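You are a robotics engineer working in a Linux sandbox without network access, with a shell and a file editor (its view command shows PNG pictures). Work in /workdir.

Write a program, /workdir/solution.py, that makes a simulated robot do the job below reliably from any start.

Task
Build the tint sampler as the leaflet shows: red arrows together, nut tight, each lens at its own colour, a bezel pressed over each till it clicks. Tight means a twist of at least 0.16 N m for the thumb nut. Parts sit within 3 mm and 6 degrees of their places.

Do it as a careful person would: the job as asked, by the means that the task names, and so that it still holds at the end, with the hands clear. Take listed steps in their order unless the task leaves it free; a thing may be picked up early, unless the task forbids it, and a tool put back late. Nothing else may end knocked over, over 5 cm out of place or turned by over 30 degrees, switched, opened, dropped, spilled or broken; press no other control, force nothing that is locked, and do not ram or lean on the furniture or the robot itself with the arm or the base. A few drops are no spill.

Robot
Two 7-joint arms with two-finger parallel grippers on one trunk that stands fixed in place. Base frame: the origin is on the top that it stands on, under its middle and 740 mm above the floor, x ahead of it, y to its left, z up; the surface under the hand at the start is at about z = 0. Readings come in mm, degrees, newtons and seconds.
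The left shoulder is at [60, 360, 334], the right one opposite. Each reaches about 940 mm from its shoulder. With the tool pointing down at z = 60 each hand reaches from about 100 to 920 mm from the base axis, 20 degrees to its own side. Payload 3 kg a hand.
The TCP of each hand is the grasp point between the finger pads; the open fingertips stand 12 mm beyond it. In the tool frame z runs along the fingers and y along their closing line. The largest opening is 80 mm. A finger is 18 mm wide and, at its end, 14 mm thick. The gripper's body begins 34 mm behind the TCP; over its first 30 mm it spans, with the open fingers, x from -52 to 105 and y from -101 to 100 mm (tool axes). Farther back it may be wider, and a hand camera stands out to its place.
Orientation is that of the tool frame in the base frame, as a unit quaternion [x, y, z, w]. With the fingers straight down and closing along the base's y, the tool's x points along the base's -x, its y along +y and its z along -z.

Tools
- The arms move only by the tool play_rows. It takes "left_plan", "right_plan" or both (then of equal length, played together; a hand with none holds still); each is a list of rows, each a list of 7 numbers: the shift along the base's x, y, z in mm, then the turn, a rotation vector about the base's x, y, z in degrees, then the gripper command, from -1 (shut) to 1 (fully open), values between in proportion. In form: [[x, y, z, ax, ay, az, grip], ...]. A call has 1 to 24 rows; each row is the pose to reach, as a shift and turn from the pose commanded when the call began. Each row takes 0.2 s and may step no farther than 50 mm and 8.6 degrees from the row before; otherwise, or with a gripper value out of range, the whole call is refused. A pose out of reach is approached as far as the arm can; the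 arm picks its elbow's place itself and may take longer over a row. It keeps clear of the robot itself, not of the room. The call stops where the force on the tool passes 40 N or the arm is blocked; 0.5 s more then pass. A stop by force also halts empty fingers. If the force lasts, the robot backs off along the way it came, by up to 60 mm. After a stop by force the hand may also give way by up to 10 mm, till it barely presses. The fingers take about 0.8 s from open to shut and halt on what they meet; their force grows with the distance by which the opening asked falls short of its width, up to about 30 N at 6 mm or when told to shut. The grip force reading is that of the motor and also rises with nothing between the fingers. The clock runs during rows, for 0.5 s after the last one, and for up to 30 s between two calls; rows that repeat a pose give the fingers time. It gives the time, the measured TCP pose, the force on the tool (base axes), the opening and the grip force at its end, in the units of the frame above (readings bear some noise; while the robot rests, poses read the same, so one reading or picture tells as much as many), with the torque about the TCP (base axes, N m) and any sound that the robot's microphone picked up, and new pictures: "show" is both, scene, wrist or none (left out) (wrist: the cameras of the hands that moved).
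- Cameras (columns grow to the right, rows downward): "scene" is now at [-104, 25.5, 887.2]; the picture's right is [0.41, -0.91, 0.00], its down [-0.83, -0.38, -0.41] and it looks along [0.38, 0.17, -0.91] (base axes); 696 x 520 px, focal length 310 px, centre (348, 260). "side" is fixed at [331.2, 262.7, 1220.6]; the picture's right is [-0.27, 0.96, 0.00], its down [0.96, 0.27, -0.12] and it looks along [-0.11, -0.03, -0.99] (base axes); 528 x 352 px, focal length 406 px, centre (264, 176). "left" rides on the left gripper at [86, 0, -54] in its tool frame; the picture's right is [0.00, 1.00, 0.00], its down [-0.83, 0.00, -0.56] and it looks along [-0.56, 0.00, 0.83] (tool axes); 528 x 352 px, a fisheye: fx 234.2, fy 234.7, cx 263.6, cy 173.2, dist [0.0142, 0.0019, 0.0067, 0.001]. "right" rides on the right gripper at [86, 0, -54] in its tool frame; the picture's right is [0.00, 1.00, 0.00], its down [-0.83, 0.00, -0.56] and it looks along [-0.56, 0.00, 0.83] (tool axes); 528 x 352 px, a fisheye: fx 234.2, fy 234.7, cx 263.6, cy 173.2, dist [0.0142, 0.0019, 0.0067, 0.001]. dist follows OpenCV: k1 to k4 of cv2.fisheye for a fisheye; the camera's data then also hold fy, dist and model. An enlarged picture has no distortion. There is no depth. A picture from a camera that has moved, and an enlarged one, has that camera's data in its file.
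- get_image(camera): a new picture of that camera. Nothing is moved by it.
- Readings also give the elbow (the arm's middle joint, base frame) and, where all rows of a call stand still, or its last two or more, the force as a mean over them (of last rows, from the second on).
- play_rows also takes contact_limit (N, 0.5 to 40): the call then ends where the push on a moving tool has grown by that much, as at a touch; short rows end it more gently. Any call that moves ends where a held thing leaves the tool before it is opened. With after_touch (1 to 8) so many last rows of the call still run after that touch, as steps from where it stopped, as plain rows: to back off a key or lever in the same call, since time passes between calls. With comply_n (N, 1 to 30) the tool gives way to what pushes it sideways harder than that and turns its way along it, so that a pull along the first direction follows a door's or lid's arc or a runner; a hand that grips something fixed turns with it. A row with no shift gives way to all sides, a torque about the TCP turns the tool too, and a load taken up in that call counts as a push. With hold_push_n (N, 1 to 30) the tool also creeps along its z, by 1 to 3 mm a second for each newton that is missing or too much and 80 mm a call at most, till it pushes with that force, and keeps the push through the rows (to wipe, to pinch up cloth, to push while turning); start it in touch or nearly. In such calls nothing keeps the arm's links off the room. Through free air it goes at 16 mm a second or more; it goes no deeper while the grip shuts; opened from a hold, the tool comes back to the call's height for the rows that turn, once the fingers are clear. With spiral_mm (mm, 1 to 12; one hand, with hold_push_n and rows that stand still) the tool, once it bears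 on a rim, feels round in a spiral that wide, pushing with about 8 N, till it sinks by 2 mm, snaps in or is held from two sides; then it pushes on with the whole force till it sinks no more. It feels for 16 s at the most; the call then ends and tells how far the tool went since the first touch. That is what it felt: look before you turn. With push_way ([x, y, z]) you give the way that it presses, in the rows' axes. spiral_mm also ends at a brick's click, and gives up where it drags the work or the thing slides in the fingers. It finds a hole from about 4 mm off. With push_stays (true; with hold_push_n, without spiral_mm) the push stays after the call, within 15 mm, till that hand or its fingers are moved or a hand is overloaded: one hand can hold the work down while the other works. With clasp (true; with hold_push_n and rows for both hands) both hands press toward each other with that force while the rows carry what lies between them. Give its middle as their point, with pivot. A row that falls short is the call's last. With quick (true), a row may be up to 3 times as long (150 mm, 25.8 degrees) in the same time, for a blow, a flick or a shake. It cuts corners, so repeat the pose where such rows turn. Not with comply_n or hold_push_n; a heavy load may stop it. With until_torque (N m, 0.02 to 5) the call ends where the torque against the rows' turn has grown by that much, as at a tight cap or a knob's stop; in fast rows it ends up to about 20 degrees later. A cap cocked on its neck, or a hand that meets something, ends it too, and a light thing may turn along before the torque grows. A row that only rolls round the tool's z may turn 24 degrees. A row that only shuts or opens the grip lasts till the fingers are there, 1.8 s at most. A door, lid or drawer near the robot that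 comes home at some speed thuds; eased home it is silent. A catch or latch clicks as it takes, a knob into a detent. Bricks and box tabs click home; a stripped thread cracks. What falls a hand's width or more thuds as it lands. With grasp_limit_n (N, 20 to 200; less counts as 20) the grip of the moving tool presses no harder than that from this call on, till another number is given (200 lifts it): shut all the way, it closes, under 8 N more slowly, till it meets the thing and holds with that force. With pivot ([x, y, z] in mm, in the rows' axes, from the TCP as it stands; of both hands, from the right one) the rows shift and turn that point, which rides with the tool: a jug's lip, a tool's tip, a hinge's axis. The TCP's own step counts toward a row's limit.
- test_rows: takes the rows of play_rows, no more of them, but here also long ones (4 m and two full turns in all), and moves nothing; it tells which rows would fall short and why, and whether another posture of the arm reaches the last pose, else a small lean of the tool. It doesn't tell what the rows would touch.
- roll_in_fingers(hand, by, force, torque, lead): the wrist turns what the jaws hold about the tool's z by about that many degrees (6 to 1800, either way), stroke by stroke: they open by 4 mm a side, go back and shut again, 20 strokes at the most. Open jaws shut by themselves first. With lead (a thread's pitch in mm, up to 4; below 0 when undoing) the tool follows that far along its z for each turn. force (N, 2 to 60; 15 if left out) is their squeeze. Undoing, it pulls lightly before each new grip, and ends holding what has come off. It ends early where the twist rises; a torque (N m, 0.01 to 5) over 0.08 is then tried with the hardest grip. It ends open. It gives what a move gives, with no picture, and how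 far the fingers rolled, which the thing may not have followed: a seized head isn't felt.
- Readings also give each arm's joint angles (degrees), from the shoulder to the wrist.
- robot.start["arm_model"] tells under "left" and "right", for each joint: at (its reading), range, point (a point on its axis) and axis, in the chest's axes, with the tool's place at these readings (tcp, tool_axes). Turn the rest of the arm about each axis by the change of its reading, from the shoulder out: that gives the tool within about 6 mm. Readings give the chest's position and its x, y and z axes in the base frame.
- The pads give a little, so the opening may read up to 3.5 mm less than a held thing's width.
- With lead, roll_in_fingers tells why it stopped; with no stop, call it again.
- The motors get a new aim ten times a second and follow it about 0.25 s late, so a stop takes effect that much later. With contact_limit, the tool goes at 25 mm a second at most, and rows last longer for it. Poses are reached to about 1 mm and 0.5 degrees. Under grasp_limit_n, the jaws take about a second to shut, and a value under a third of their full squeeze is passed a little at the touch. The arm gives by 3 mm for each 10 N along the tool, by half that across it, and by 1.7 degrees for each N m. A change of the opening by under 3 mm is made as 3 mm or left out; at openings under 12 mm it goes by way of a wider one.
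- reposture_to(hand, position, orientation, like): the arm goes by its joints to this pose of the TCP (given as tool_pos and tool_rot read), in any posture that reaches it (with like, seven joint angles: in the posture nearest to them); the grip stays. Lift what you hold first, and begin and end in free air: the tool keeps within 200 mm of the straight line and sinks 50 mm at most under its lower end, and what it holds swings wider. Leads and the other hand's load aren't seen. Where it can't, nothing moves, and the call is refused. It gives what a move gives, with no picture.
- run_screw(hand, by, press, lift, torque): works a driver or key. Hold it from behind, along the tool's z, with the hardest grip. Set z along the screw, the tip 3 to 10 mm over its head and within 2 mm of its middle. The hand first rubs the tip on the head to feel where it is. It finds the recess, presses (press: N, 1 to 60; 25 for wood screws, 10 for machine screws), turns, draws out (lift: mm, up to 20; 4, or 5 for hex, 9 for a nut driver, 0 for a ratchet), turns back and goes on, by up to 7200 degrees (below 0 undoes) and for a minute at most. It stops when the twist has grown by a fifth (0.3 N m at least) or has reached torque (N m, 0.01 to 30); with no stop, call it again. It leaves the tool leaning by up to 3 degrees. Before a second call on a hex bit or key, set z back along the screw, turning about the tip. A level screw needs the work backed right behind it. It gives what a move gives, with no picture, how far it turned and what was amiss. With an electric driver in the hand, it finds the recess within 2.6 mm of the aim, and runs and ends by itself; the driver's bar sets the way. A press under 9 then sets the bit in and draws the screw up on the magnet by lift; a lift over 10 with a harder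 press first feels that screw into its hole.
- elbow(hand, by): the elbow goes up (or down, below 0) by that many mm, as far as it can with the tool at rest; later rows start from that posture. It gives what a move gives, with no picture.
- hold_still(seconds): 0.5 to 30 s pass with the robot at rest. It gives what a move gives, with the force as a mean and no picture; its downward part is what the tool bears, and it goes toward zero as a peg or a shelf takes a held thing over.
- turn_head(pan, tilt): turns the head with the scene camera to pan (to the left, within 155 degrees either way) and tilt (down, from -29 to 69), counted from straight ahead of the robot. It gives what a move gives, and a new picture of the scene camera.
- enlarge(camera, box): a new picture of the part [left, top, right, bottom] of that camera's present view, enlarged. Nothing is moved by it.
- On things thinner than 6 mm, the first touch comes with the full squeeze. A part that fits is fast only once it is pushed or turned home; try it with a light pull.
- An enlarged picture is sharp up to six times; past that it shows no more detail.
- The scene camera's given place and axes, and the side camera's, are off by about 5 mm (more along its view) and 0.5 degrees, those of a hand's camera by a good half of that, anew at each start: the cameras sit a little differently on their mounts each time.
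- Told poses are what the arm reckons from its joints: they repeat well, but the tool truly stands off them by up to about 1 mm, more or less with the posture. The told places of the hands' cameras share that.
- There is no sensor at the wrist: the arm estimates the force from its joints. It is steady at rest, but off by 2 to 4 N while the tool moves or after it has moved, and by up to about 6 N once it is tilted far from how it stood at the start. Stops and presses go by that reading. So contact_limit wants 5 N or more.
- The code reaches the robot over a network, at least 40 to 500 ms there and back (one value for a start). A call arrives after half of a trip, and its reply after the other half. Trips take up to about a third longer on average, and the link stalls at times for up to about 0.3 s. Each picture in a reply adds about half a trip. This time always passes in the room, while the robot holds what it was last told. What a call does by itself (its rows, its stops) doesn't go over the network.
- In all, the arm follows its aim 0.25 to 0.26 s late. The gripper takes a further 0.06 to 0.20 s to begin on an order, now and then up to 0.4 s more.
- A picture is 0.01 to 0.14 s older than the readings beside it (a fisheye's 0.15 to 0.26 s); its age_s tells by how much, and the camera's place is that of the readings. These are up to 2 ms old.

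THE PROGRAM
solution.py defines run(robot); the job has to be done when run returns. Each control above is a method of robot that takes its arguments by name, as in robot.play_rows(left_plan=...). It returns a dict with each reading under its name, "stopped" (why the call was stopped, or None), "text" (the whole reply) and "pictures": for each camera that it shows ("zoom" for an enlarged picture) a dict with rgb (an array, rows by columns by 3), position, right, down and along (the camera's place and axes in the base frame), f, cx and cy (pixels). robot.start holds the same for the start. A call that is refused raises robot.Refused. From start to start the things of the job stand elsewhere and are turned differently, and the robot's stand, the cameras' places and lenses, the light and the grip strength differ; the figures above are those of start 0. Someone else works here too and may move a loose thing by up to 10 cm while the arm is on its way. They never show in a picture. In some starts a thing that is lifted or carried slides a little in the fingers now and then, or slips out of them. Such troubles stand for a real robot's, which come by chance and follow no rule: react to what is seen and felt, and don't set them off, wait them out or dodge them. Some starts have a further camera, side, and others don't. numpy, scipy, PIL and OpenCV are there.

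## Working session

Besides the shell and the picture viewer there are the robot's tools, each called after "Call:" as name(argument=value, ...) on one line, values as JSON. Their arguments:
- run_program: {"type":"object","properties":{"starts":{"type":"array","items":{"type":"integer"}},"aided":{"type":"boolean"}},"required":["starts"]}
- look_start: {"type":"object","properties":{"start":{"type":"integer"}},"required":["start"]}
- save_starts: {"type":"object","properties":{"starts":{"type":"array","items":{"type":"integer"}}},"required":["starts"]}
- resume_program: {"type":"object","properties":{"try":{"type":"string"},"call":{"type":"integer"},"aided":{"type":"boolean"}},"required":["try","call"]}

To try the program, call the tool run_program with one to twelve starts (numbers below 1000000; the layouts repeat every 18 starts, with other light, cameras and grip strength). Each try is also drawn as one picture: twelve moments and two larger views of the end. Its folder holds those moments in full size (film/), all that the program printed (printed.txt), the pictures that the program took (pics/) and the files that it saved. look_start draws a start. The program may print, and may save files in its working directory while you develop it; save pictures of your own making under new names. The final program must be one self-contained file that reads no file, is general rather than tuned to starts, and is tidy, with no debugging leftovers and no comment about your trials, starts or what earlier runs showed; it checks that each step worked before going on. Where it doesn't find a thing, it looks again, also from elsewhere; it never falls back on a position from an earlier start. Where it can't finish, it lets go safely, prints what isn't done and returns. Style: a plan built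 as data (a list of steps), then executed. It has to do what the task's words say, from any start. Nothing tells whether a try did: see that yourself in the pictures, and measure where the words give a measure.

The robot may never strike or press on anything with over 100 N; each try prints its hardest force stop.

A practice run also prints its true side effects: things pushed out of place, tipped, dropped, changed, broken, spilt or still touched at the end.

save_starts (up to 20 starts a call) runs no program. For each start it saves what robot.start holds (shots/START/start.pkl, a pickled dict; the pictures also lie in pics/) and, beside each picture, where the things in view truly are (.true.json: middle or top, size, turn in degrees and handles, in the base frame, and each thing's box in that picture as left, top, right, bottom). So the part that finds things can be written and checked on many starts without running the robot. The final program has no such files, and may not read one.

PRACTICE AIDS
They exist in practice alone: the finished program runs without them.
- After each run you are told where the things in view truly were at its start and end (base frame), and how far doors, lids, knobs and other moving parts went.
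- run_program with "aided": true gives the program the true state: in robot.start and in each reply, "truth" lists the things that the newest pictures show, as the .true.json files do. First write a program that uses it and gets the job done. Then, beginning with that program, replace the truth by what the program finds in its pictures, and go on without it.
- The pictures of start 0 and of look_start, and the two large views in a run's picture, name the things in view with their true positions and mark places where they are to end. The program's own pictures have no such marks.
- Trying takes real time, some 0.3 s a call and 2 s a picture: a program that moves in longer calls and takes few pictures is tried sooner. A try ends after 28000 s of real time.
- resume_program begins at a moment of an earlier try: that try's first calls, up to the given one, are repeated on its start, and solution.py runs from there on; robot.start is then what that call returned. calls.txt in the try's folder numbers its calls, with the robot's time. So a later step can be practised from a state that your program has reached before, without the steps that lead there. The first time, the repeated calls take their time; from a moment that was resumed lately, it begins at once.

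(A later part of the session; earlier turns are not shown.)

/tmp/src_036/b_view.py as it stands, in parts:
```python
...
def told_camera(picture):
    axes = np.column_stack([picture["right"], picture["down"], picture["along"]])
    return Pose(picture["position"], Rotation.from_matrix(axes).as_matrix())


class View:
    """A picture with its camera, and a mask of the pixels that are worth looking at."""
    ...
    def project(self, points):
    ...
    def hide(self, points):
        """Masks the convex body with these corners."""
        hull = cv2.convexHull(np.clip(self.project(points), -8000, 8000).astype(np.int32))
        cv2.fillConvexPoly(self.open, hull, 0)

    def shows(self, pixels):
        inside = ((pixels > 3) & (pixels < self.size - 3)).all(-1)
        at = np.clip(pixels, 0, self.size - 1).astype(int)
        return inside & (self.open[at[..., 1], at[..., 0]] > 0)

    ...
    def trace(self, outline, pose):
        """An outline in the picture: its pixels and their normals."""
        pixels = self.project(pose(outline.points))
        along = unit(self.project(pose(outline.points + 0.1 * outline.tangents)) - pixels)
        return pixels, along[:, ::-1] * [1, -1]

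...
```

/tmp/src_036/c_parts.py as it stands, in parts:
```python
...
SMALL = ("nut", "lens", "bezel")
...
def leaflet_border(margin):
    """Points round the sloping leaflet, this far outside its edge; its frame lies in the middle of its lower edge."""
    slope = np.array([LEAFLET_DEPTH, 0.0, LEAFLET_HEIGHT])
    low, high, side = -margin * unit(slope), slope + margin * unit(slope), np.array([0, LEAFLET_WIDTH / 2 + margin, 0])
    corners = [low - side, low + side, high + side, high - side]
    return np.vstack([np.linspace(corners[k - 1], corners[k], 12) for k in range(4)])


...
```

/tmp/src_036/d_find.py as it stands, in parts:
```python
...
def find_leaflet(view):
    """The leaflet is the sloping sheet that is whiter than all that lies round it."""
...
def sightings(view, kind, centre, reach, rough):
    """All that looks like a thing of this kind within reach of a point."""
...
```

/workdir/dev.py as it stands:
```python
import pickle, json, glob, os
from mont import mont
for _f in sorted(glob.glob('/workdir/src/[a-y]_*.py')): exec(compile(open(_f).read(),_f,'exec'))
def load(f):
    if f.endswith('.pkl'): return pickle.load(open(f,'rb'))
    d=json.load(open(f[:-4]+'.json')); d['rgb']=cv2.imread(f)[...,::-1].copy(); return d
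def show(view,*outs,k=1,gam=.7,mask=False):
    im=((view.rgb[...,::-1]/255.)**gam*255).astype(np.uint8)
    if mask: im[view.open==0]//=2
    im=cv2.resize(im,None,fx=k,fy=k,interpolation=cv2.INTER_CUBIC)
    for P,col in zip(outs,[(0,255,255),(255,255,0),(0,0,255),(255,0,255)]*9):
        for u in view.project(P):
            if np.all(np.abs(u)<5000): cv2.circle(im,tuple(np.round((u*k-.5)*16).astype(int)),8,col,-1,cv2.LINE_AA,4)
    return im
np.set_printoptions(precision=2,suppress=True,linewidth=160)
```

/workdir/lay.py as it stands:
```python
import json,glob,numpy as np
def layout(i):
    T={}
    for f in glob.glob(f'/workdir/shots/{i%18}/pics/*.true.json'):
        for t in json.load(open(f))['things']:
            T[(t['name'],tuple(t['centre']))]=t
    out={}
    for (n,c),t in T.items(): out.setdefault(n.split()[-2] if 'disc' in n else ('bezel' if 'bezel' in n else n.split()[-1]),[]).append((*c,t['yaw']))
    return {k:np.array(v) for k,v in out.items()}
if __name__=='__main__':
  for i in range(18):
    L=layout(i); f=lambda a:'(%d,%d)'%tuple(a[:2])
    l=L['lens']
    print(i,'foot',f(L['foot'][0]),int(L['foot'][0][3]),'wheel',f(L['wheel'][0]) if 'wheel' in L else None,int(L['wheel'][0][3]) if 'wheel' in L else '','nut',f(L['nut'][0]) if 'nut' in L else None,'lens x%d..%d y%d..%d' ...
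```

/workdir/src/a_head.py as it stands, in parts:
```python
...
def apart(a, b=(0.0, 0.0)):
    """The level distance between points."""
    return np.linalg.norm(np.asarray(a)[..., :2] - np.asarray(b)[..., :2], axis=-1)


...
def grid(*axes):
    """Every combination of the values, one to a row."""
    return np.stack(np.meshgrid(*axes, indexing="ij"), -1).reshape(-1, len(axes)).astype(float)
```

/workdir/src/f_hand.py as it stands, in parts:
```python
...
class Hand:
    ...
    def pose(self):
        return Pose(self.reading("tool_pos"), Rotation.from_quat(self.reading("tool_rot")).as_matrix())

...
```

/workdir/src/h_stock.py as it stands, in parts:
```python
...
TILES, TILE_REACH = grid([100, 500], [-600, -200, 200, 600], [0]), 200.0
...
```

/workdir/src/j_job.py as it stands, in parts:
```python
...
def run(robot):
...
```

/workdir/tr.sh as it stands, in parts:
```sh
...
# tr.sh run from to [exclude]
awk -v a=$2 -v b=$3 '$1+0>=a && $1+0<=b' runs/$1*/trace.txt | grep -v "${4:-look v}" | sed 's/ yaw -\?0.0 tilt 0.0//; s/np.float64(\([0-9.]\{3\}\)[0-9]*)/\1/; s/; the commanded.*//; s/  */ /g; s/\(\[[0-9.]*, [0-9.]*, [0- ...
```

View /workdir/v/a.png

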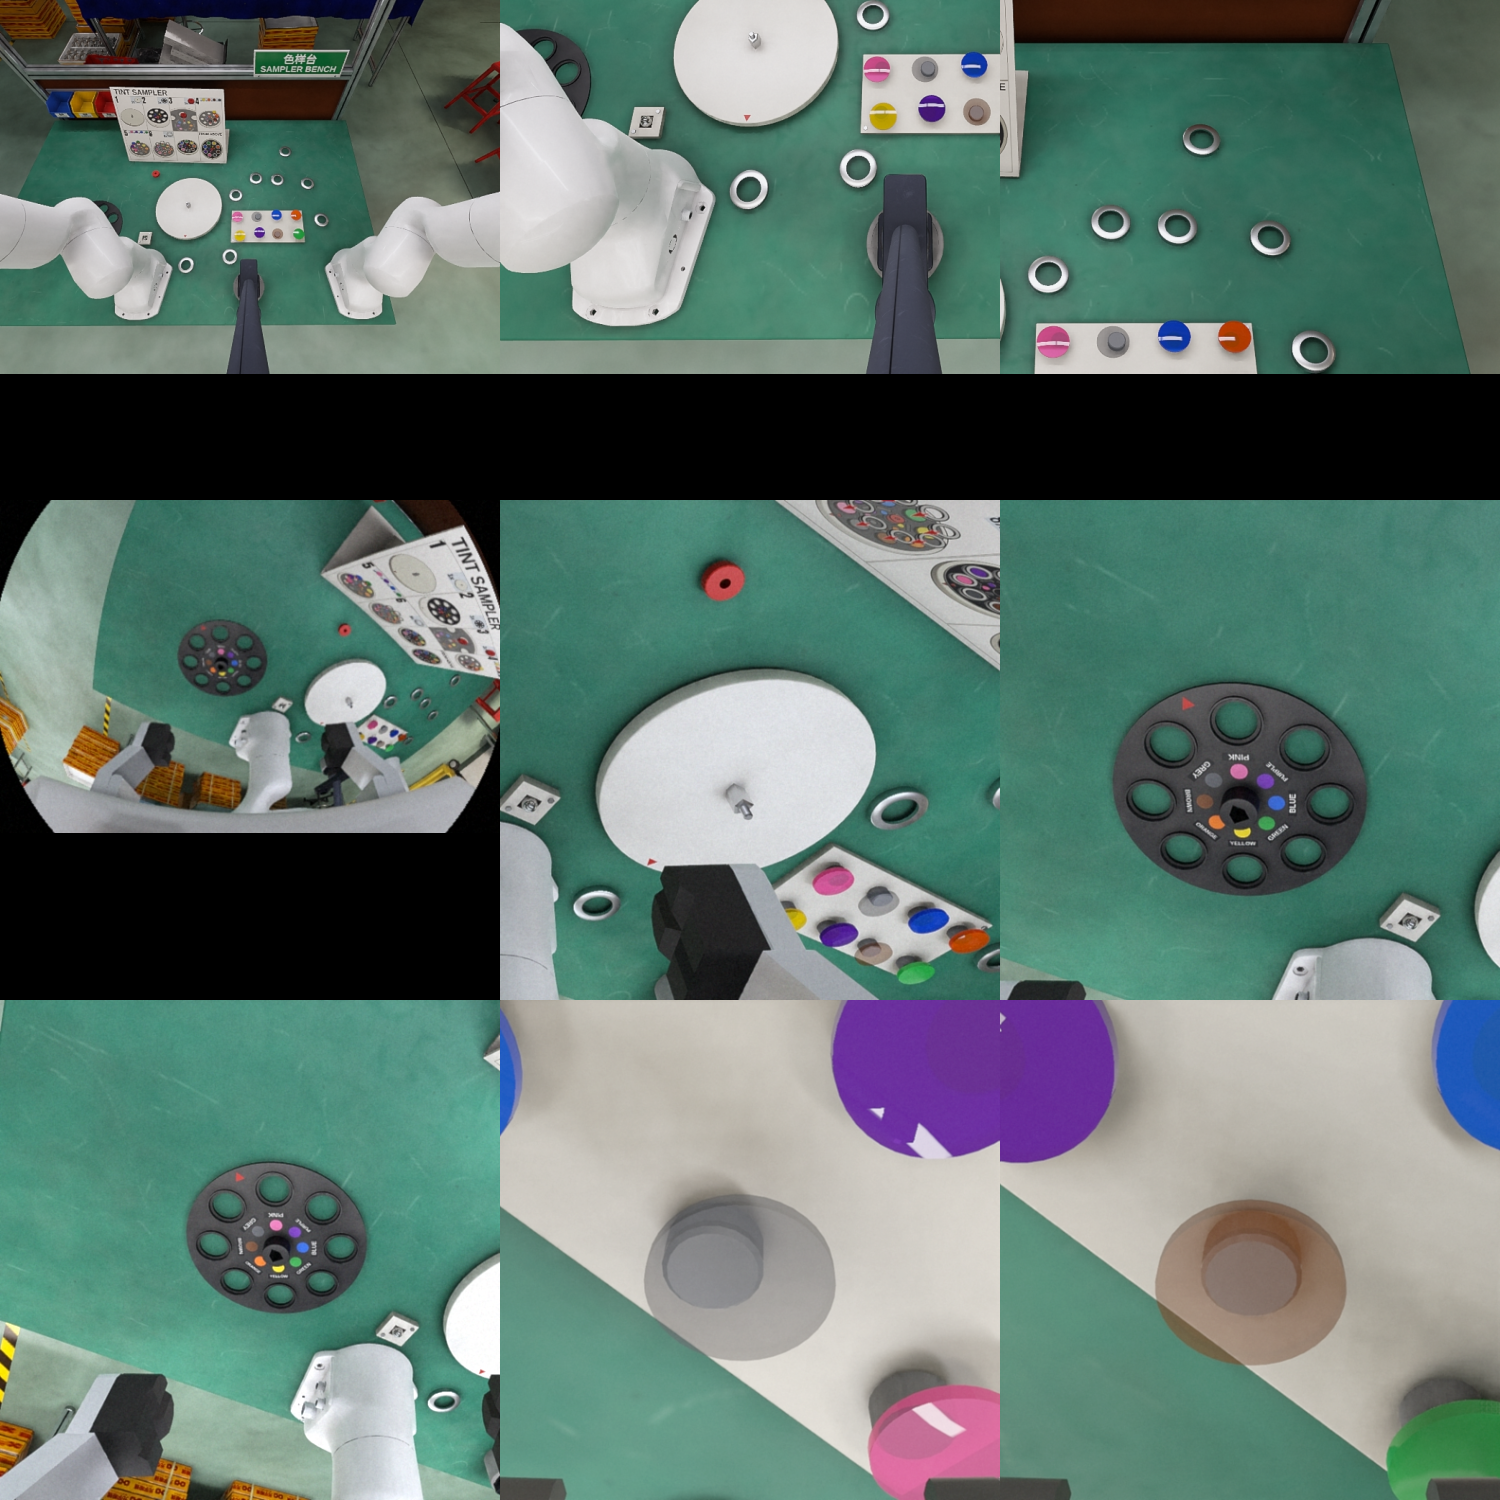

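```bash
cd /workdir; grep -h "^ *[0-9.]* *! call" runs/03[5-9]*/trace.txt runs/04*/trace.txt | sed 's/.*call [0-9]* //' | cut -c1-110 | sed 's/[0-9.]\+/N/g' | sort | uniq -c | sort -rn | head -20; grep -n "SETBACK" runs/03[5-9]*/trace.txt runs/04*/trace.txt | grep -v "start99\|start84\|start76\|start81" | cut -c6-190 | head -40
python - <<'E'
import re,glob,numpy as np
R=[]
for tr in sorted(glob.glob('/workdir/runs/0[34]*/trace.txt')):
    if tr<'/workdir/runs/036': continue
    L=open(tr).read().split('\n'); bez=False
    for i,l in enumerate(L):
        if 'STEP' in l: bez='bezel' in l
        m=re.search(r'wheel \[([^\]]*)\]',l)
        if m: wz=float(m[1].split()[2])
        m=re.search(r'hold \[([^\]]*)\]',l)
        if m: hz=float(m[1].split()[2])
        m=re.search(r'rock \(7, -0.5\) (\S+) .* F \[([^\]]*)\]',l)
        if m and bez:
            ok=any(('pressed' in x or 'snap' in x) for x in L[i-1:i+3])
            R.append((float(m[1]),wz,hz,float(m[2].split()[2]),ok))
R=np.array(R); np.set_printoptions(precision=1,suppress=True,linewidth=200)
for ok in (1,0):
    r=R[R[:,4]==ok]; print(ok,len(r),'h',np.percentile(r[:,0],[0,5,25,50,75,95,100]),'h+wz',np.percentile(r[:,0]+r[:,1],[0,5,25,50,75,95,100]),'wz',np.percentile(r[:,1],[0,5,50,95,100]),'hz',np.percentile(r[:,2],[0,5,50,95,100]),'F',np.percentile(r[:,3],[0,5,50,95,100]))
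print(R[R[:,4]==0])
E
```

```text
    114 play_rows None snap
     83 play_rows stopped in row N (right hand): the force on the tool changed by as much as was asked; the commanded 
     18 play_rows stopped in row N (left hand): the force on the tool changed by as much as was asked; the commanded 
     17 play_rows stopped in row N (right hand): the torque grew by the amount asked; the commanded pose is now the me
     12 play_rows stopped in row N (left hand): the torque grew by the amount asked; the commanded pose is now the mea
      9 play_rows stopped in row N (right hand): the force on the tool changed by as much as was asked; the commanded
      8 reposture_to stopped (right hand): the force on the tool passed its limit at N N (the readings are from after
      6 play_rows stopped in row N (left hand): the torque grew by the amount asked; the commanded pose is now the me
      4 play_rows stopped in row N (left hand): the force on the tool changed by as much as was asked; the commanded p
      3 reposture_to stopped (left hand): the held thing left the tool; the commanded pose is now the measured one Non
      3 play_rows stopped in row N (right hand): the torque grew by the amount asked; the commanded pose is now the m
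      3 play_rows stopped in row N (left hand): the force on the tool passed its limit at N N (the readings are from 
      2 reposture_to stopped (right hand): the held thing left the tool; the commanded pose is now the measured one No
      2 play_rows stopped in row N (left hand): the force on the tool passed its limit at N N (the readings are from
      1 reposture_to stopped (right hand): the force on the tool passed its limit at N N (the readings are from afte
      1 reposture_to stopped (right hand): the arm was blocked (arm near the robot's body); the commanded pose is now 
      1 play_rows stopped in row N (right hand): the held thing left the tool; the commanded pose is now the measured 
      1 play_rows stopped in row N (right hand): the arm was blocked (arm near the robot's body); the commanded pose i
      1 play_rows stopped in row N (left hand): the held thing left the tool; the commanded pose is now the measured o
035_start56/trace.txt:105: 388.9    SETBACK reposture_to was refused: it found no way there; nothing moved call 229
035_start56/trace.txt:106: 391.5    SETBACK reposture_to was refused: it found no way there; nothing moved call 230
035_start56/trace.txt:118: 422.0    SETBACK reposture_to was refused: it found no way there; nothing moved call 250
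035_start56/trace.txt:119: 424.6    SETBACK reposture_to was refused: it found no way there; nothing moved call 251
035_start56/trace.txt:131: 454.4    SETBACK reposture_to was refused: it found no way there; nothing moved call 269
035_start56/trace.txt:132: 457.5    SETBACK reposture_to was refused: it found no way there; nothing moved call 270
035_start56/trace.txt:133: 457.5    SETBACK reposture_to was refused: it found no way there; nothing moved call 270
035_start56/trace.txt:254: 761.9    SETBACK the bezel does not go over the rim call 471
036_start54/trace.txt:23: 101.4    SETBACK reposture_to was refused: it found no way there; nothing moved call 54
036_start54/trace.txt:24: 104.5    SETBACK reposture_to was refused: it found no way there; nothing moved call 55
036_start54/trace.txt:130: 454.8    SETBACK reposture_to was refused: it found no way there; nothing moved call 247
036_start54/trace.txt:131: 454.8    SETBACK reposture_to was refused: it found no way there; nothing moved call 247
036_start54/trace.txt:132: 457.2    SETBACK reposture_to was refused: it found no way there; nothing moved call 248
036_start54/trace.txt:144: 493.3    SETBACK reposture_to was refused: it found no way there; nothing moved call 267
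036_start54/trace.txt:145: 493.3    SETBACK reposture_to was refused: it found no way there; nothing moved call 267
036_start54/trace.txt:146: 495.9    SETBACK reposture_to was refused: it found no way there; nothing moved call 268
036_start54/trace.txt:202: 660.0    SETBACK reposture_to was refused: it found no way there; nothing moved call 357
036_start54/trace.txt:203: 660.0    SETBACK reposture_to was refused: it found no way there; nothing moved call 357
036_start54/trace.txt:263: 840.1    SETBACK reposture_to was refused: it found no way there; nothing moved call 457
036_start54/trace.txt:264: 841.9    SETBACK reposture_to was refused: it found no way there; nothing moved call 458
036_start54/trace.txt:265: 843.4    SETBACK reposture_to was refused: it found no way there; nothing moved call 459
036_start54/trace.txt:266: 844.9    SETBACK reposture_to was refused: it found no way there; nothing moved call 460
036_start54/trace.txt:274: 872.0    SETBACK reposture_to was refused: it found no way there; nothing moved call 475
036_start54/trace.txt:275: 874.1    SETBACK reposture_to was refused: it found no way there; nothing moved call 476
036_start54/trace.txt:276: 875.8    SETBACK reposture_to was refused: it found no way there; nothing moved call 477
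036_start54/trace.txt:277: 875.8    SETBACK reposture_to was refused: it found no way there; nothing moved call 477
036_start54/trace.txt:286: 902.6    SETBACK reposture_to was refused: it found no way there; nothing moved call 492
036_start54/trace.txt:287: 904.2    SETBACK reposture_to was refused: it found no way there; nothing moved call 493
036_start54/trace.txt:288: 905.8    SETBACK reposture_to was refused: it found no way there; nothing moved call 494
036_start54/trace.txt:289: 907.2    SETBACK reposture_to was refused: it found no way there; nothing moved call 495
036_start54/trace.txt:297: 932.4    SETBACK reposture_to was refused: it found no way there; nothing moved call 510
036_start54/trace.txt:298: 934.6    SETBACK reposture_to was refused: it found no way there; nothing moved call 511
036_start54/trace.txt:299: 936.4    SETBACK reposture_to was refused: it found no way there; nothing moved call 512
036_start54/trace.txt:300: 937.9    SETBACK reposture_to was refused: it found no way there; nothing moved call 513
036_start54/trace.txt:308: 964.8    SETBACK reposture_to was refused: it found no way there; nothing moved call 529
036_start54/trace.txt:309: 966.9    SETBACK reposture_to was refused: it found no way there; nothing moved call 530
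036_start54/trace.txt:310: 968.5    SETBACK reposture_to was refused: it found no way there; nothing moved call 531
036_start54/trace.txt:311: 968.5    SETBACK reposture_to was refused: it found no way there; nothing moved call 531
036_start54/trace.txt:319: 997.9    SETBACK reposture_to was refused: it found no way there; nothing moved call 546
036_start54/trace.txt:320: 999.7    SETBACK reposture_to was refused: it found no way there; nothing moved call 547
1 117 h [-0.3  0.6  0.9  1.1  1.3  1.7  2. ] h+wz [23.1 23.5 23.9 24.2 24.5 25.  25.7] wz [22.1 22.5 23.1 23.7 23.8] hz [12.9 13.4 13.8 14.5 14.7] F [-2.9  0.1  4.1  9.5 17.3]
0 64 h [1.7 1.8 2.1 2.2 2.4 2.7 3. ] h+wz [23.5 24.7 25.1 25.4 25.6 26.  26.4] wz [21.7 22.4 23.1 23.6 23.9] hz [13.3 13.5 13.9 14.6 14.7] F [-1.1 -0.2  6.6 10.6 12.7]
[[ 2.4 23.6 13.8  6.7  0. ]
 [ 2.4 23.6 13.7  6.2  0. ]
 [ 2.6 23.5 13.6  9.3  0. ]
 [ 2.2 23.7 13.7 10.7  0. ]
 [ 2.6 23.4 13.6  9.7  0. ]
 [ 2.6 23.6 13.5  0.3  0. ]
 [ 2.3 23.7 14.  -1.1  0. ]
 [ 3.  22.9 13.7  0.2  0. ]
 [ 2.3 22.4 13.9  9.1  0. ]
 [ 2.1 22.6 13.6 12.7  0. ]
 [ 2.3 22.4 13.4  9.   0. ]
 [ 2.2 23.1 14.1  7.8  0. ]
 [ 2.5 23.1 13.7  9.5  0. ]
 [ 2.  23.2 13.9  5.9  0. ]
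 [ 2.3 23.  14.6 10.7  0. ]
 [ 2.3 23.2 14.1  9.3  0. ]
 [ 2.5 23.1 13.9  9.9  0. ]
 [ 2.1 23.1 14.2  6.9  0. ]
 [ 2.4 23.  13.8  7.7  0. ]
 [ 2.5 23.  13.7  8.7  0. ]
 [ 2.1 23.9 14.2  9.9  0. ]
 [ 2.  22.8 14.4  7.7  0. ]
 [ 2.2 22.8 13.3  5.   0. ]
 [ 2.6 22.9 13.6 -0.2  0. ]
 [ 2.2 22.9 13.7  6.4  0. ]
 [ 2.1 23.4 13.8  6.3  0. ]
 [ 2.2 23.  13.5  8.   0. ]
 [ 2.7 22.9 13.4  0.   0. ]
 [ 2.  23.2 14.6  1.3  0. ]
 [ 1.9 23.6 14.   3.5  0. ]
 [ 1.8 23.6 14.3  4.2  0. ]
 [ 2.1 23.2 14.3  2.9  0. ]
 [ 2.4 23.1 14.   0.7  0. ]
 [ 2.  23.2 14.6  0.1  0. ]
 [ 2.2 23.6 14.1  4.5  0. ]
 [ 3.  23.4 13.5  6.7  0. ]
 [ 2.3 22.8 13.9  8.5  0. ]
 [ 1.9 22.6 14.5  7.4  0. ]
 [ 1.7 22.8 14.5  7.4  0. ]
 [ 2.2 23.2 13.6 -0.5  0. ]
 [ 2.4 23.2 13.6  0.1  0. ]
 [ 2.1 23.4 13.9  4.9  0. ]
 [ 1.9 23.4 13.8  3.8  0. ]
 [ 2.5 23.2 13.7  4.7  0. ]
 [ 2.3 23.1 14.3  6.9  0. ]
 [ 1.9 22.9 14.2  7.7  0. ]
 [ 2.2 23.6 14.1  5.5  0. ]
 [ 2.1 23.6 14.2  3.5  0. ]
 [ 2.2 23.1 13.8  9.4  0. ]
 [ 2.8 22.3 13.7  7.1  0. ]
 [ 2.5 22.2 14.7  7.8  0. ]
 [ 1.8 21.7 14.1  5.4  0. ]
 [ 2.1 22.9 14.4  6.   0. ]
 [ 2.3 22.8 14.1  4.6  0. ]
 [ 2.1 22.9 14.  11.4  0. ]
 [ 2.5 22.9 13.8  9.4  0. ]
 [ 1.9 23.  14.7  6.5  0. ]
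 [ 1.9 23.2 13.9 10.   0. ]
 [ 1.8 23.1 14.2 -0.1  0. ]
 [ 2.3 23.3 13.8  9.7  0. ]
 [ 2.5 23.  13.9  0.   0. ]
 [ 2.  23.1 14.3  8.7  0. ]
 [ 2.1 23.3 14.2 -1.   0. ]
 [ 2.7 22.3 14.1  2.6  0. ]]
```

```bash
cd /workdir; grep -n "passed its limit\|left the tool\|blocked" runs/03[6-9]*/trace.txt runs/04*/trace.txt | sed 's/(the readings.*//; s/; the commanded.*//; s/\/trace.txt:[0-9]*: */ /; s/  */ /g' | cut -c6-150; echo; for r in runs/03[78]* runs/041*; do echo $r $(grep -c "  round" $r/trace.txt) $(grep -c "  survey" $r/trace.txt) $(grep -c SETBACK $r/trace.txt) $(grep -c pressed $r/trace.txt); done; cat runs/041_start99/pics/027_zoom.json | head -30; head -40 runs/041_start99/calls.txt | cut -c1-150
```

```text
036_start60 353.6 ! call 202 play_rows stopped in row 1 (left hand): the held thing left the tool
036_start60 781.5 ! call 479 play_rows stopped in row 1 (left hand): the force on the tool passed its limit at 40 N 
036_start60 835.1 ! call 513 play_rows stopped in row 21 (left hand): the force on the tool passed its limit at 40 N 
036_start60 848.7 ! call 522 play_rows stopped in row 3 (left hand): the force on the tool passed its limit at 48 N 
036_start60 855.3 ! call 529 play_rows stopped in row 3 (left hand): the force on the tool passed its limit at 40 N 
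036_start62 157.2 ! call 71 reposture_to stopped (right hand): the force on the tool passed its limit at 50 N 
036_start62 157.2 SETBACK the right arm did not reach its posture: stopped (right hand): the force on the tool passed its limit at 50 N 
036_start62 158.9 ! call 72 reposture_to stopped (right hand): the force on the tool passed its limit at 50 N 
036_start62 158.9 SETBACK the right arm did not reach its posture: stopped (right hand): the force on the tool passed its limit at 50 N 
036_start62 642.4 ! call 302 reposture_to stopped (right hand): the force on the tool passed its limit at 143 N 
036_start62 642.4 SETBACK the right arm did not reach its posture: stopped (right hand): the force on the tool passed its limit at 143 N 
036_start62 643.9 ! call 303 reposture_to stopped (right hand): the force on the tool passed its limit at 40 N 
036_start62 643.9 SETBACK the right arm did not reach its posture: stopped (right hand): the force on the tool passed its limit at 40 N 
036_start62 645.4 ! call 304 reposture_to stopped (right hand): the force on the tool passed its limit at 40 N 
036_start62 645.4 SETBACK the right arm did not reach its posture: stopped (right hand): the force on the tool passed its limit at 40 N 
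036_start62 649.1 ! call 306 reposture_to stopped (right hand): the force on the tool passed its limit at 40 N 
036_start62 649.1 SETBACK the right arm did not reach its posture: stopped (right hand): the force on the tool passed its limit at 40 N 
036_start62 650.8 ! call 307 reposture_to stopped (right hand): the force on the tool passed its limit at 40 N 
036_start62 650.8 SETBACK the right arm did not reach its posture: stopped (right hand): the force on the tool passed its limit at 40 N 
036_start62 652.5 ! call 308 reposture_to stopped (right hand): the force on the tool passed its limit at 48 N 
036_start62 652.5 SETBACK the right arm did not reach its posture: stopped (right hand): the force on the tool passed its limit at 48 N 
036_start62 654.0 ! call 309 reposture_to stopped (right hand): the force on the tool passed its limit at 53 N 
036_start62 654.0 SETBACK the right arm did not reach its posture: stopped (right hand): the force on the tool passed its limit at 53 N 
036_start71 913.2 ! call 541 reposture_to stopped (left hand): the held thing left the tool
036_start71 913.2 SETBACK the left arm did not reach its posture: stopped (left hand): the held thing left the tool
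036_start71 996.0 ! call 585 reposture_to stopped (right hand): the held thing left the tool
036_start71 996.0 SETBACK the right arm did not reach its posture: stopped (right hand): the held thing left the tool
036_start71 1140.3 ! call 682 reposture_to stopped (left hand): the held thing left the tool
036_start71 1140.3 SETBACK the left arm did not reach its posture: stopped (left hand): the held thing left the tool
038_start78 637.0 ! call 382 play_rows stopped in row 18 (left hand): the force on the tool passed its limit at 40 N 
038_start80 1046.4 ! call 521 play_rows stopped in row 2 (right hand): the arm was blocked (arm near the robot's body)
038_start80 1046.4 SETBACK the right hand stopped: stopped in row 2 (right hand): the arm was blocked (arm near the robot's body)
038_start81 496.5 ! call 322 reposture_to stopped (right hand): the arm was blocked (arm near the robot's body)
038_start81 496.5 SETBACK the right arm did not reach its posture: stopped (right hand): the arm was blocked (arm near the robot's body)
041_start76 789.8 ! call 476 play_rows stopped in row 3 (right hand): the held thing left the tool
041_start76 789.8 SETBACK the right hand stopped: stopped in row 3 (right hand): the held thing left the tool
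041_start84 642.1 ! call 343 reposture_to stopped (left hand): the held thing left the tool
041_start84 642.1 SETBACK the left arm did not reach its posture: stopped (left hand): the held thing left the tool
041_start84 1456.6 ! call 835 reposture_to stopped (right hand): the held thing left the tool
041_start84 1456.6 SETBACK the right arm did not reach its posture: stopped (right hand): the held thing left the tool

runs/037_start2
runs/037_start3
runs/037_start4
runs/037_start5
runs/037_start6
runs/037_start7
runs/038_start72 2 1 0 8
runs/038_start78 1 1 0 9
runs/038_start80 3 2 5 9
runs/038_start81 2 1 14 9
runs/038_start82 2 1 0 8
runs/038_start89 2 1 0 8
runs/041_start73 1 1 0 8
runs/041_start76 4 2 12 7
runs/041_start83 2 1 0 10
runs/041_start84 7 2 12 0
runs/041_start85 1 1 0 7
runs/041_start86 1 1 0 7
runs/041_start87 3 2 2 8
runs/041_start99 2 1 12 0
{"position": [504.4, -684.5, 454.1], "right": [-0.5018, -0.8649, 0.0009], "down": [-0.7156, 0.4158, 0.5612], "along": [-0.4859, 0.2809, -0.8276], "f": 480.9, "cx": 453.1, "cy": 103.1, "age_s": 0.194}1 1.7 s play_rows
2 2.8 s play_rows
3 5.6 s reposture_to
4 9.9 s reposture_to
5 12.1 s reposture_to
6 12.3 s enlarge
7 12.7 s enlarge
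8 14.5 s turn_head
9 15.8 s enlarge
10 16.3 s enlarge
11 17.1 s enlarge
12 18.1 s enlarge
13 19.3 s enlarge
14 20.5 s enlarge
15 21.4 s enlarge
16 22.5 s enlarge
17 23.4 s enlarge
18 24.3 s enlarge
19 28.7 s reposture_to
20 28.9 s get_image
21 29.8 s enlarge
22 30.4 s enlarge
23 31.3 s enlarge
24 32.3 s enlarge
25 33.2 s enlarge
26 35.8 s reposture_to
27 40.0 s reposture_to
28 40.3 s get_image
29 45.0 s reposture_to
30 46.4 s reposture_to
31 47.7 s play_rows
32 48.0 s get_image
33 50.1 s play_rows
34 52.1 s play_rows
35 53.2 s play_rows
36 54.5 s play_rows
37 57.9 s reposture_to
38 59.7 s reposture_to
39 61.1 s reposture_to
40 62.9 s reposture_togrep: runs/037_start2/trace.txt: No such file or directory
grep: runs/037_start2/trace.txt: No such file or directory
grep: runs/037_start2/trace.txt: No such file or directory
grep: runs/037_start2/trace.txt: No such file or directory
grep: runs/037_start3/trace.txt: No such file or directory
grep: runs/037_start3/trace.txt: No such file or directory
grep: runs/037_start3/trace.txt: No such file or directory
grep: runs/037_start3/trace.txt: No such file or directory
grep: runs/037_start4/trace.txt: No such file or directory
grep: runs/037_start4/trace.txt: No such file or directory
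grep: runs/037_start4/trace.txt: No such file or directory
grep: runs/037_start4/trace.txt: No such file or directory
grep: runs/037_start5/trace.txt: No such file or directory
grep: runs/037_start5/trace.txt: No such file or directory
grep: runs/037_start5/trace.txt: No such file or directory
grep: runs/037_start5/trace.txt: No such file or directory
grep: runs/037_start6/trace.txt: No such file or directory
grep: runs/037_start6/trace.txt: No such file or directory
grep: runs/037_start6/trace.txt: No such file or directory
grep: runs/037_start6/trace.txt: No such file or directory
grep: runs/037_start7/trace.txt: No such file or directory
grep: runs/037_start7/trace.txt: No such file or directory
grep: runs/037_start7/trace.txt: No such file or directory
grep: runs/037_start7/trace.txt: No such file or directory
```

```bash
cd /workdir; head -c 400 bezels.json; echo; nproc; cat > t32.py <<'E'
exec(open('xcommon.py').read())
from lay import layout
import re,multiprocessing as mp
BZ=json.load(open('bezels.json'))
def one(run):
    start=int(run.split('start')[1]); L=layout(start); L['bezel']=np.array(BZ[str(start%18)])
    pics=sorted(glob.glob(run+'/pics/*.png')); out=[]; leaflet=None; rnd=-1
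    calls=open(run+'/calls.txt').read()
    for f in pics:
        n=int(os.path.basename(f)[:3]); kind=os.path.basename(f)[4:-4]
        if n==0: continue
        d=load(f); v=View(d,told_camera(d))
        if kind=='scene':
            if leaflet: break
            leaflet=find_leaflet(v).pose; rnd=0; continue
        if not leaflet: continue
        if v.camera.p[2]<300: break
        if kind!='zoom': rnd+=1; continue
        b=leaflet_border(10); v.hide(leaflet(np.vstack([b,b*[1,1,0]])))
        tiles=[t for t in TILES if v.shows(v.project(t+grid(*[np.linspace(-200,200,5)]*2,[0]))).mean()>.4]
        if not tiles: continue
        t=min(tiles,key=lambda t:np.linalg.norm(v.project(t)-v.size/2))
        for k in SMALL:
            for s in sightings(v,k,t,200,rnd==0):
                true=min(((apart(L[q],s.pose.p).min(),q) for q in SMALL if q in L))
                out.append((run[5:],rnd,k,s.support,true[1] if true[0]<(32 if rnd==0 else 15) else 'none',true[0],s.pose.p,s.colour,f))
    return out
runs=[r for r in sorted(glob.glob('runs/0*')) if r>='runs/036' and r[:8] not in('runs/039','runs/040')]
with mp.Pool(4) as P: R=sum(P.map(one,runs),[])
pickle.dump(R,open('v/far.pkl','wb'))
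for rough in (1,0):
  for k in SMALL:
    for t in (*SMALL,'none'):
        s=[r[3] for r in R if r[2]==k and r[4]==t and (r[1]==0)==rough]
        if s: print('head' if rough else 'hand','as',k,'true',t,len(s),np.percentile(s,[0,5,25,50,75,95,100]))
E
time OMP_NUM_THREADS=1 python t32.py
```

```text
{"0": [[74.0, 219.0], [424.0, -31.0], [103.0, 67.0], [399.0, -243.0], [417.0, -120.0], [239.975, -279.0], [560.2874999999999, -160.96249999999998], [345.4625, 50.937500000000014]], "1": [[449.0, 6.0], [168.0, 59.0], [634.0, -235.0], [93.0, -97.0], [482.0, -117.0], [300.5, -331.72499999999997], [482.125, -262.75], [382.75, -188.55]], "2": [[399.0, 6.0], [129.0, 68.0], [401.0, -324.0], [399.0, -107.
2
head as nut true nut 27 [0.68 0.7  0.76 0.79 0.82 0.85 0.85]
head as lens true lens 170 [0.44 0.49 0.73 0.77 0.84 0.89 0.9 ]
head as lens true bezel 228 [0.44 0.46 0.55 0.62 0.66 0.69 0.76]
head as lens true none 150 [0.44 0.46 0.75 0.81 0.85 0.87 0.89]
head as bezel true bezel 161 [0.63 0.7  0.75 0.78 0.81 0.84 0.87]
head as bezel true none 3 [0.6  0.6  0.6  0.61 0.61 0.61 0.61]
hand as nut true nut 14 [0.63 0.65 0.69 0.78 0.8  0.81 0.81]
hand as lens true lens 34 [0.55 0.57 0.67 0.72 0.74 0.76 0.78]
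hand as lens true bezel 45 [0.44 0.47 0.57 0.65 0.7  0.77 0.82]
hand as lens true none 315 [0.44 0.46 0.59 0.73 0.83 0.87 0.93]
hand as bezel true bezel 55 [0.59 0.67 0.73 0.75 0.8  0.83 0.84]
hand as bezel true none 2 [0.7  0.71 0.72 0.75 0.77 0.79 0.79]
real	1m21.033s
user	2m28.485s
sys	0m3.135s
```

```bash
cd /workdir; cat > t33.py <<'E'
exec(open('xcommon.py').read())
from lay import layout
R=pickle.load(open('v/far.pkl','rb')); import collections
G=collections.defaultdict(list)
for r in R:
    L=layout(int(r[0].split('start')[1]))
    if r[4]=='none':
        if 'wheel' in L and apart(L['wheel'][0],r[6])<125: G['wheel',r[2],r[1]>0].append(r[3]); continue
        if apart(L['foot'][0],r[6])<125: G['foot',r[2],r[1]>0].append(r[3]); continue
        G['none',r[2],r[1]>0].append(r[3])
        if r[3]>.6: print(r[0],r[1],r[2],'%.2f'%r[3],'d %.0f'%r[5],r[6][:2].round(),r[7].round(),r[8][-12:], 'wheel' in L)
for k,s in G.items(): print(k,len(s),np.percentile(s,[0,25,50,75,95,100]))
# bezels: own support against the support as a lens in the same picture
d=[]
for r in R:
    if r[2]=='lens' and r[4]=='bezel':
        b=[q[3] for q in R if q[8]==r[8] and q[2]=='bezel' and apart(q[6],r[6])<30]
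        d.append((r[3],max(b+[0]),r[1]>0))
d=np.array(d); print('lens on bezel without bezel sighting',d[d[:,1]==0][:,[0,2]].T); e=d[d[:,1]>0]; print('margin',np.percentile(e[:,1]-e[:,0],[0,1,5,50]))
print('weak true lenses',[(r[0],r[1],round(r[3],2),r[7].round().tolist()) for r in R if r[2]==r[4]=='lens' and r[3]<.62])
for rough in (1,0): print('errors',np.percentile([r[5] for r in R if r[2]==r[4] and (r[1]==0)==rough and r[3]>.65],[50,90,99,100]))
E
python t33.py | cut -c1-2500
```

```text
036_start54 1 lens 0.66 d 51 [255.  93.] [120. 120. 110.] 026_zoom.png True
036_start60 1 lens 0.63 d 64 [284.  45.] [148. 140. 123.] 025_zoom.png True
036_start60 1 lens 0.61 d 68 [260.  45.] [151. 145. 129.] 025_zoom.png True
036_start60 1 lens 0.61 d 64 [246.  45.] [154. 148. 130.] 025_zoom.png True
036_start62 1 lens 0.64 d 31 [-15. 188.] [ 96. 110. 101.] 025_zoom.png True
036_start64 1 lens 0.60 d 33 [152. 255.] [60. 77. 70.] 024_zoom.png True
038_start72 1 lens 0.63 d 54 [258.  96.] [119. 124. 118.] 027_zoom.png True
038_start72 1 lens 0.62 d 54 [237.  96.] [129. 132. 126.] 027_zoom.png True
038_start80 1 lens 0.66 d 17 [-15. 162.] [37. 65. 52.] 029_zoom.png True
038_start80 1 bezel 0.79 d 15 [274.  66.] [83. 88. 82.] 029_zoom.png True
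038_start80 1 bezel 0.70 d 16 [-36. 147.] [116. 119. 112.] 029_zoom.png True
038_start81 1 lens 0.73 d 16 [ 488. -523.] [92. 97. 97.] 029_zoom.png True
038_start81 1 lens 0.67 d 18 [ 335. -492.] [111. 116. 110.] 029_zoom.png True
038_start82 1 lens 0.61 d 50 [308. 136.] [156. 144. 129.] 029_zoom.png True
038_start89 1 lens 0.61 d 49 [305.  37.] [94. 91. 81.] 031_zoom.png True
038_start89 1 lens 0.64 d 56 [267.  37.] [121. 119. 107.] 033_zoom.png True
038_start89 1 lens 0.60 d 50 [282.  37.] [119. 120. 107.] 033_zoom.png True
041_start87 1 lens 0.62 d 63 [254. 143.] [158. 143. 129.] 028_zoom.png True
041_start99 0 lens 0.69 d 41 [  24. -670.] [42. 73. 55.] 013_zoom.png True
041_start99 0 lens 0.69 d 35 [ 305. -449.] [38. 61. 50.] 018_zoom.png True
041_start99 0 lens 0.64 d 46 [ 483. -652.] [37. 68. 55.] 018_zoom.png True
('none', 'lens', True) 81 [0.44 0.47 0.53 0.59 0.64 0.73]
('wheel', 'lens', True) 229 [0.44 0.71 0.8  0.84 0.87 0.93]
('wheel', 'lens', False) 142 [0.44 0.77 0.82 0.85 0.88 0.89]
('none', 'bezel', True) 2 [0.7  0.72 0.75 0.77 0.79 0.79]
('wheel', 'bezel', False) 3 [0.6  0.6  0.61 0.61 0.61 0.61]
('foot', 'lens', True) 5 [0.44 0.52 0.52 0.53 0.53 0.53]
('none', 'lens', False) 8 [0.45 0.53 0.58 0.65 0.69 0.69]
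lens on bezel without bezel sighting [[0.63 0.46 0.53 0.61 0.57 0.67 0.68 0.66 0.65]
 [0.   0.   0.   0.   0.   0.   0.   0.   0.  ]]
margin [-0.06 -0.02  0.02  0.17]
weak true lenses [('036_start62', 0, 0.56, [162.0, 141.0, 122.0]), ('036_start63', 1, 0.58, [26.0, 115.0, 39.0]), ('036_start64', 1, 0.56, [120.0, 121.0, 117.0]), ('038_start78', 0, 0.46, [179.0, 61.0, 1.0]), ('038_start78', 0, 0.5, [13.0, 56.0, 164.0]), ('038_start78', 0, 0.48, [194.0, 75.0, 125.0]), ('038_start80', 0, 0.55, [145.0, 119.0, 98.0]), ('038_start82', 1, 0.55, [149.0, 135.0, 121.0]), ('038_start89', 0, 0.51, [200.0, 81.0, 134.0]), ('041_start73', 0, 0.49, [134.0, 135.0, 129.0]), ('041_start73', 0, 0.46, [14.0, 62.0, 171.0]), ('041_start73', 0, 0.44, [187.0, 69.0, 1.0]), ('041_start76', 0, 0.45, [145.0, 43.0, 2.0]), ('041_start84', 0, 0.55, [183.0, 65.0, 2.0]), ('041_start84', 0, 0.46, [128.0, 129.0, 127.0]), ('041_start86', 0, 0.45, [12.0, 49.0, 142.0]), ('041_start86', 0, 0.54, [183.0, 149.0, 2.0]), ('041_start86', 0, 0.48, [118.0, 111.0, 101.0]), ('041_start87', 0, 0.51, [82.0, 23.0, 130.0])]
errors [ 5.83 11.45 23.27 29.97]
errors [ 3.94  8.14 12.66 14.38]
```

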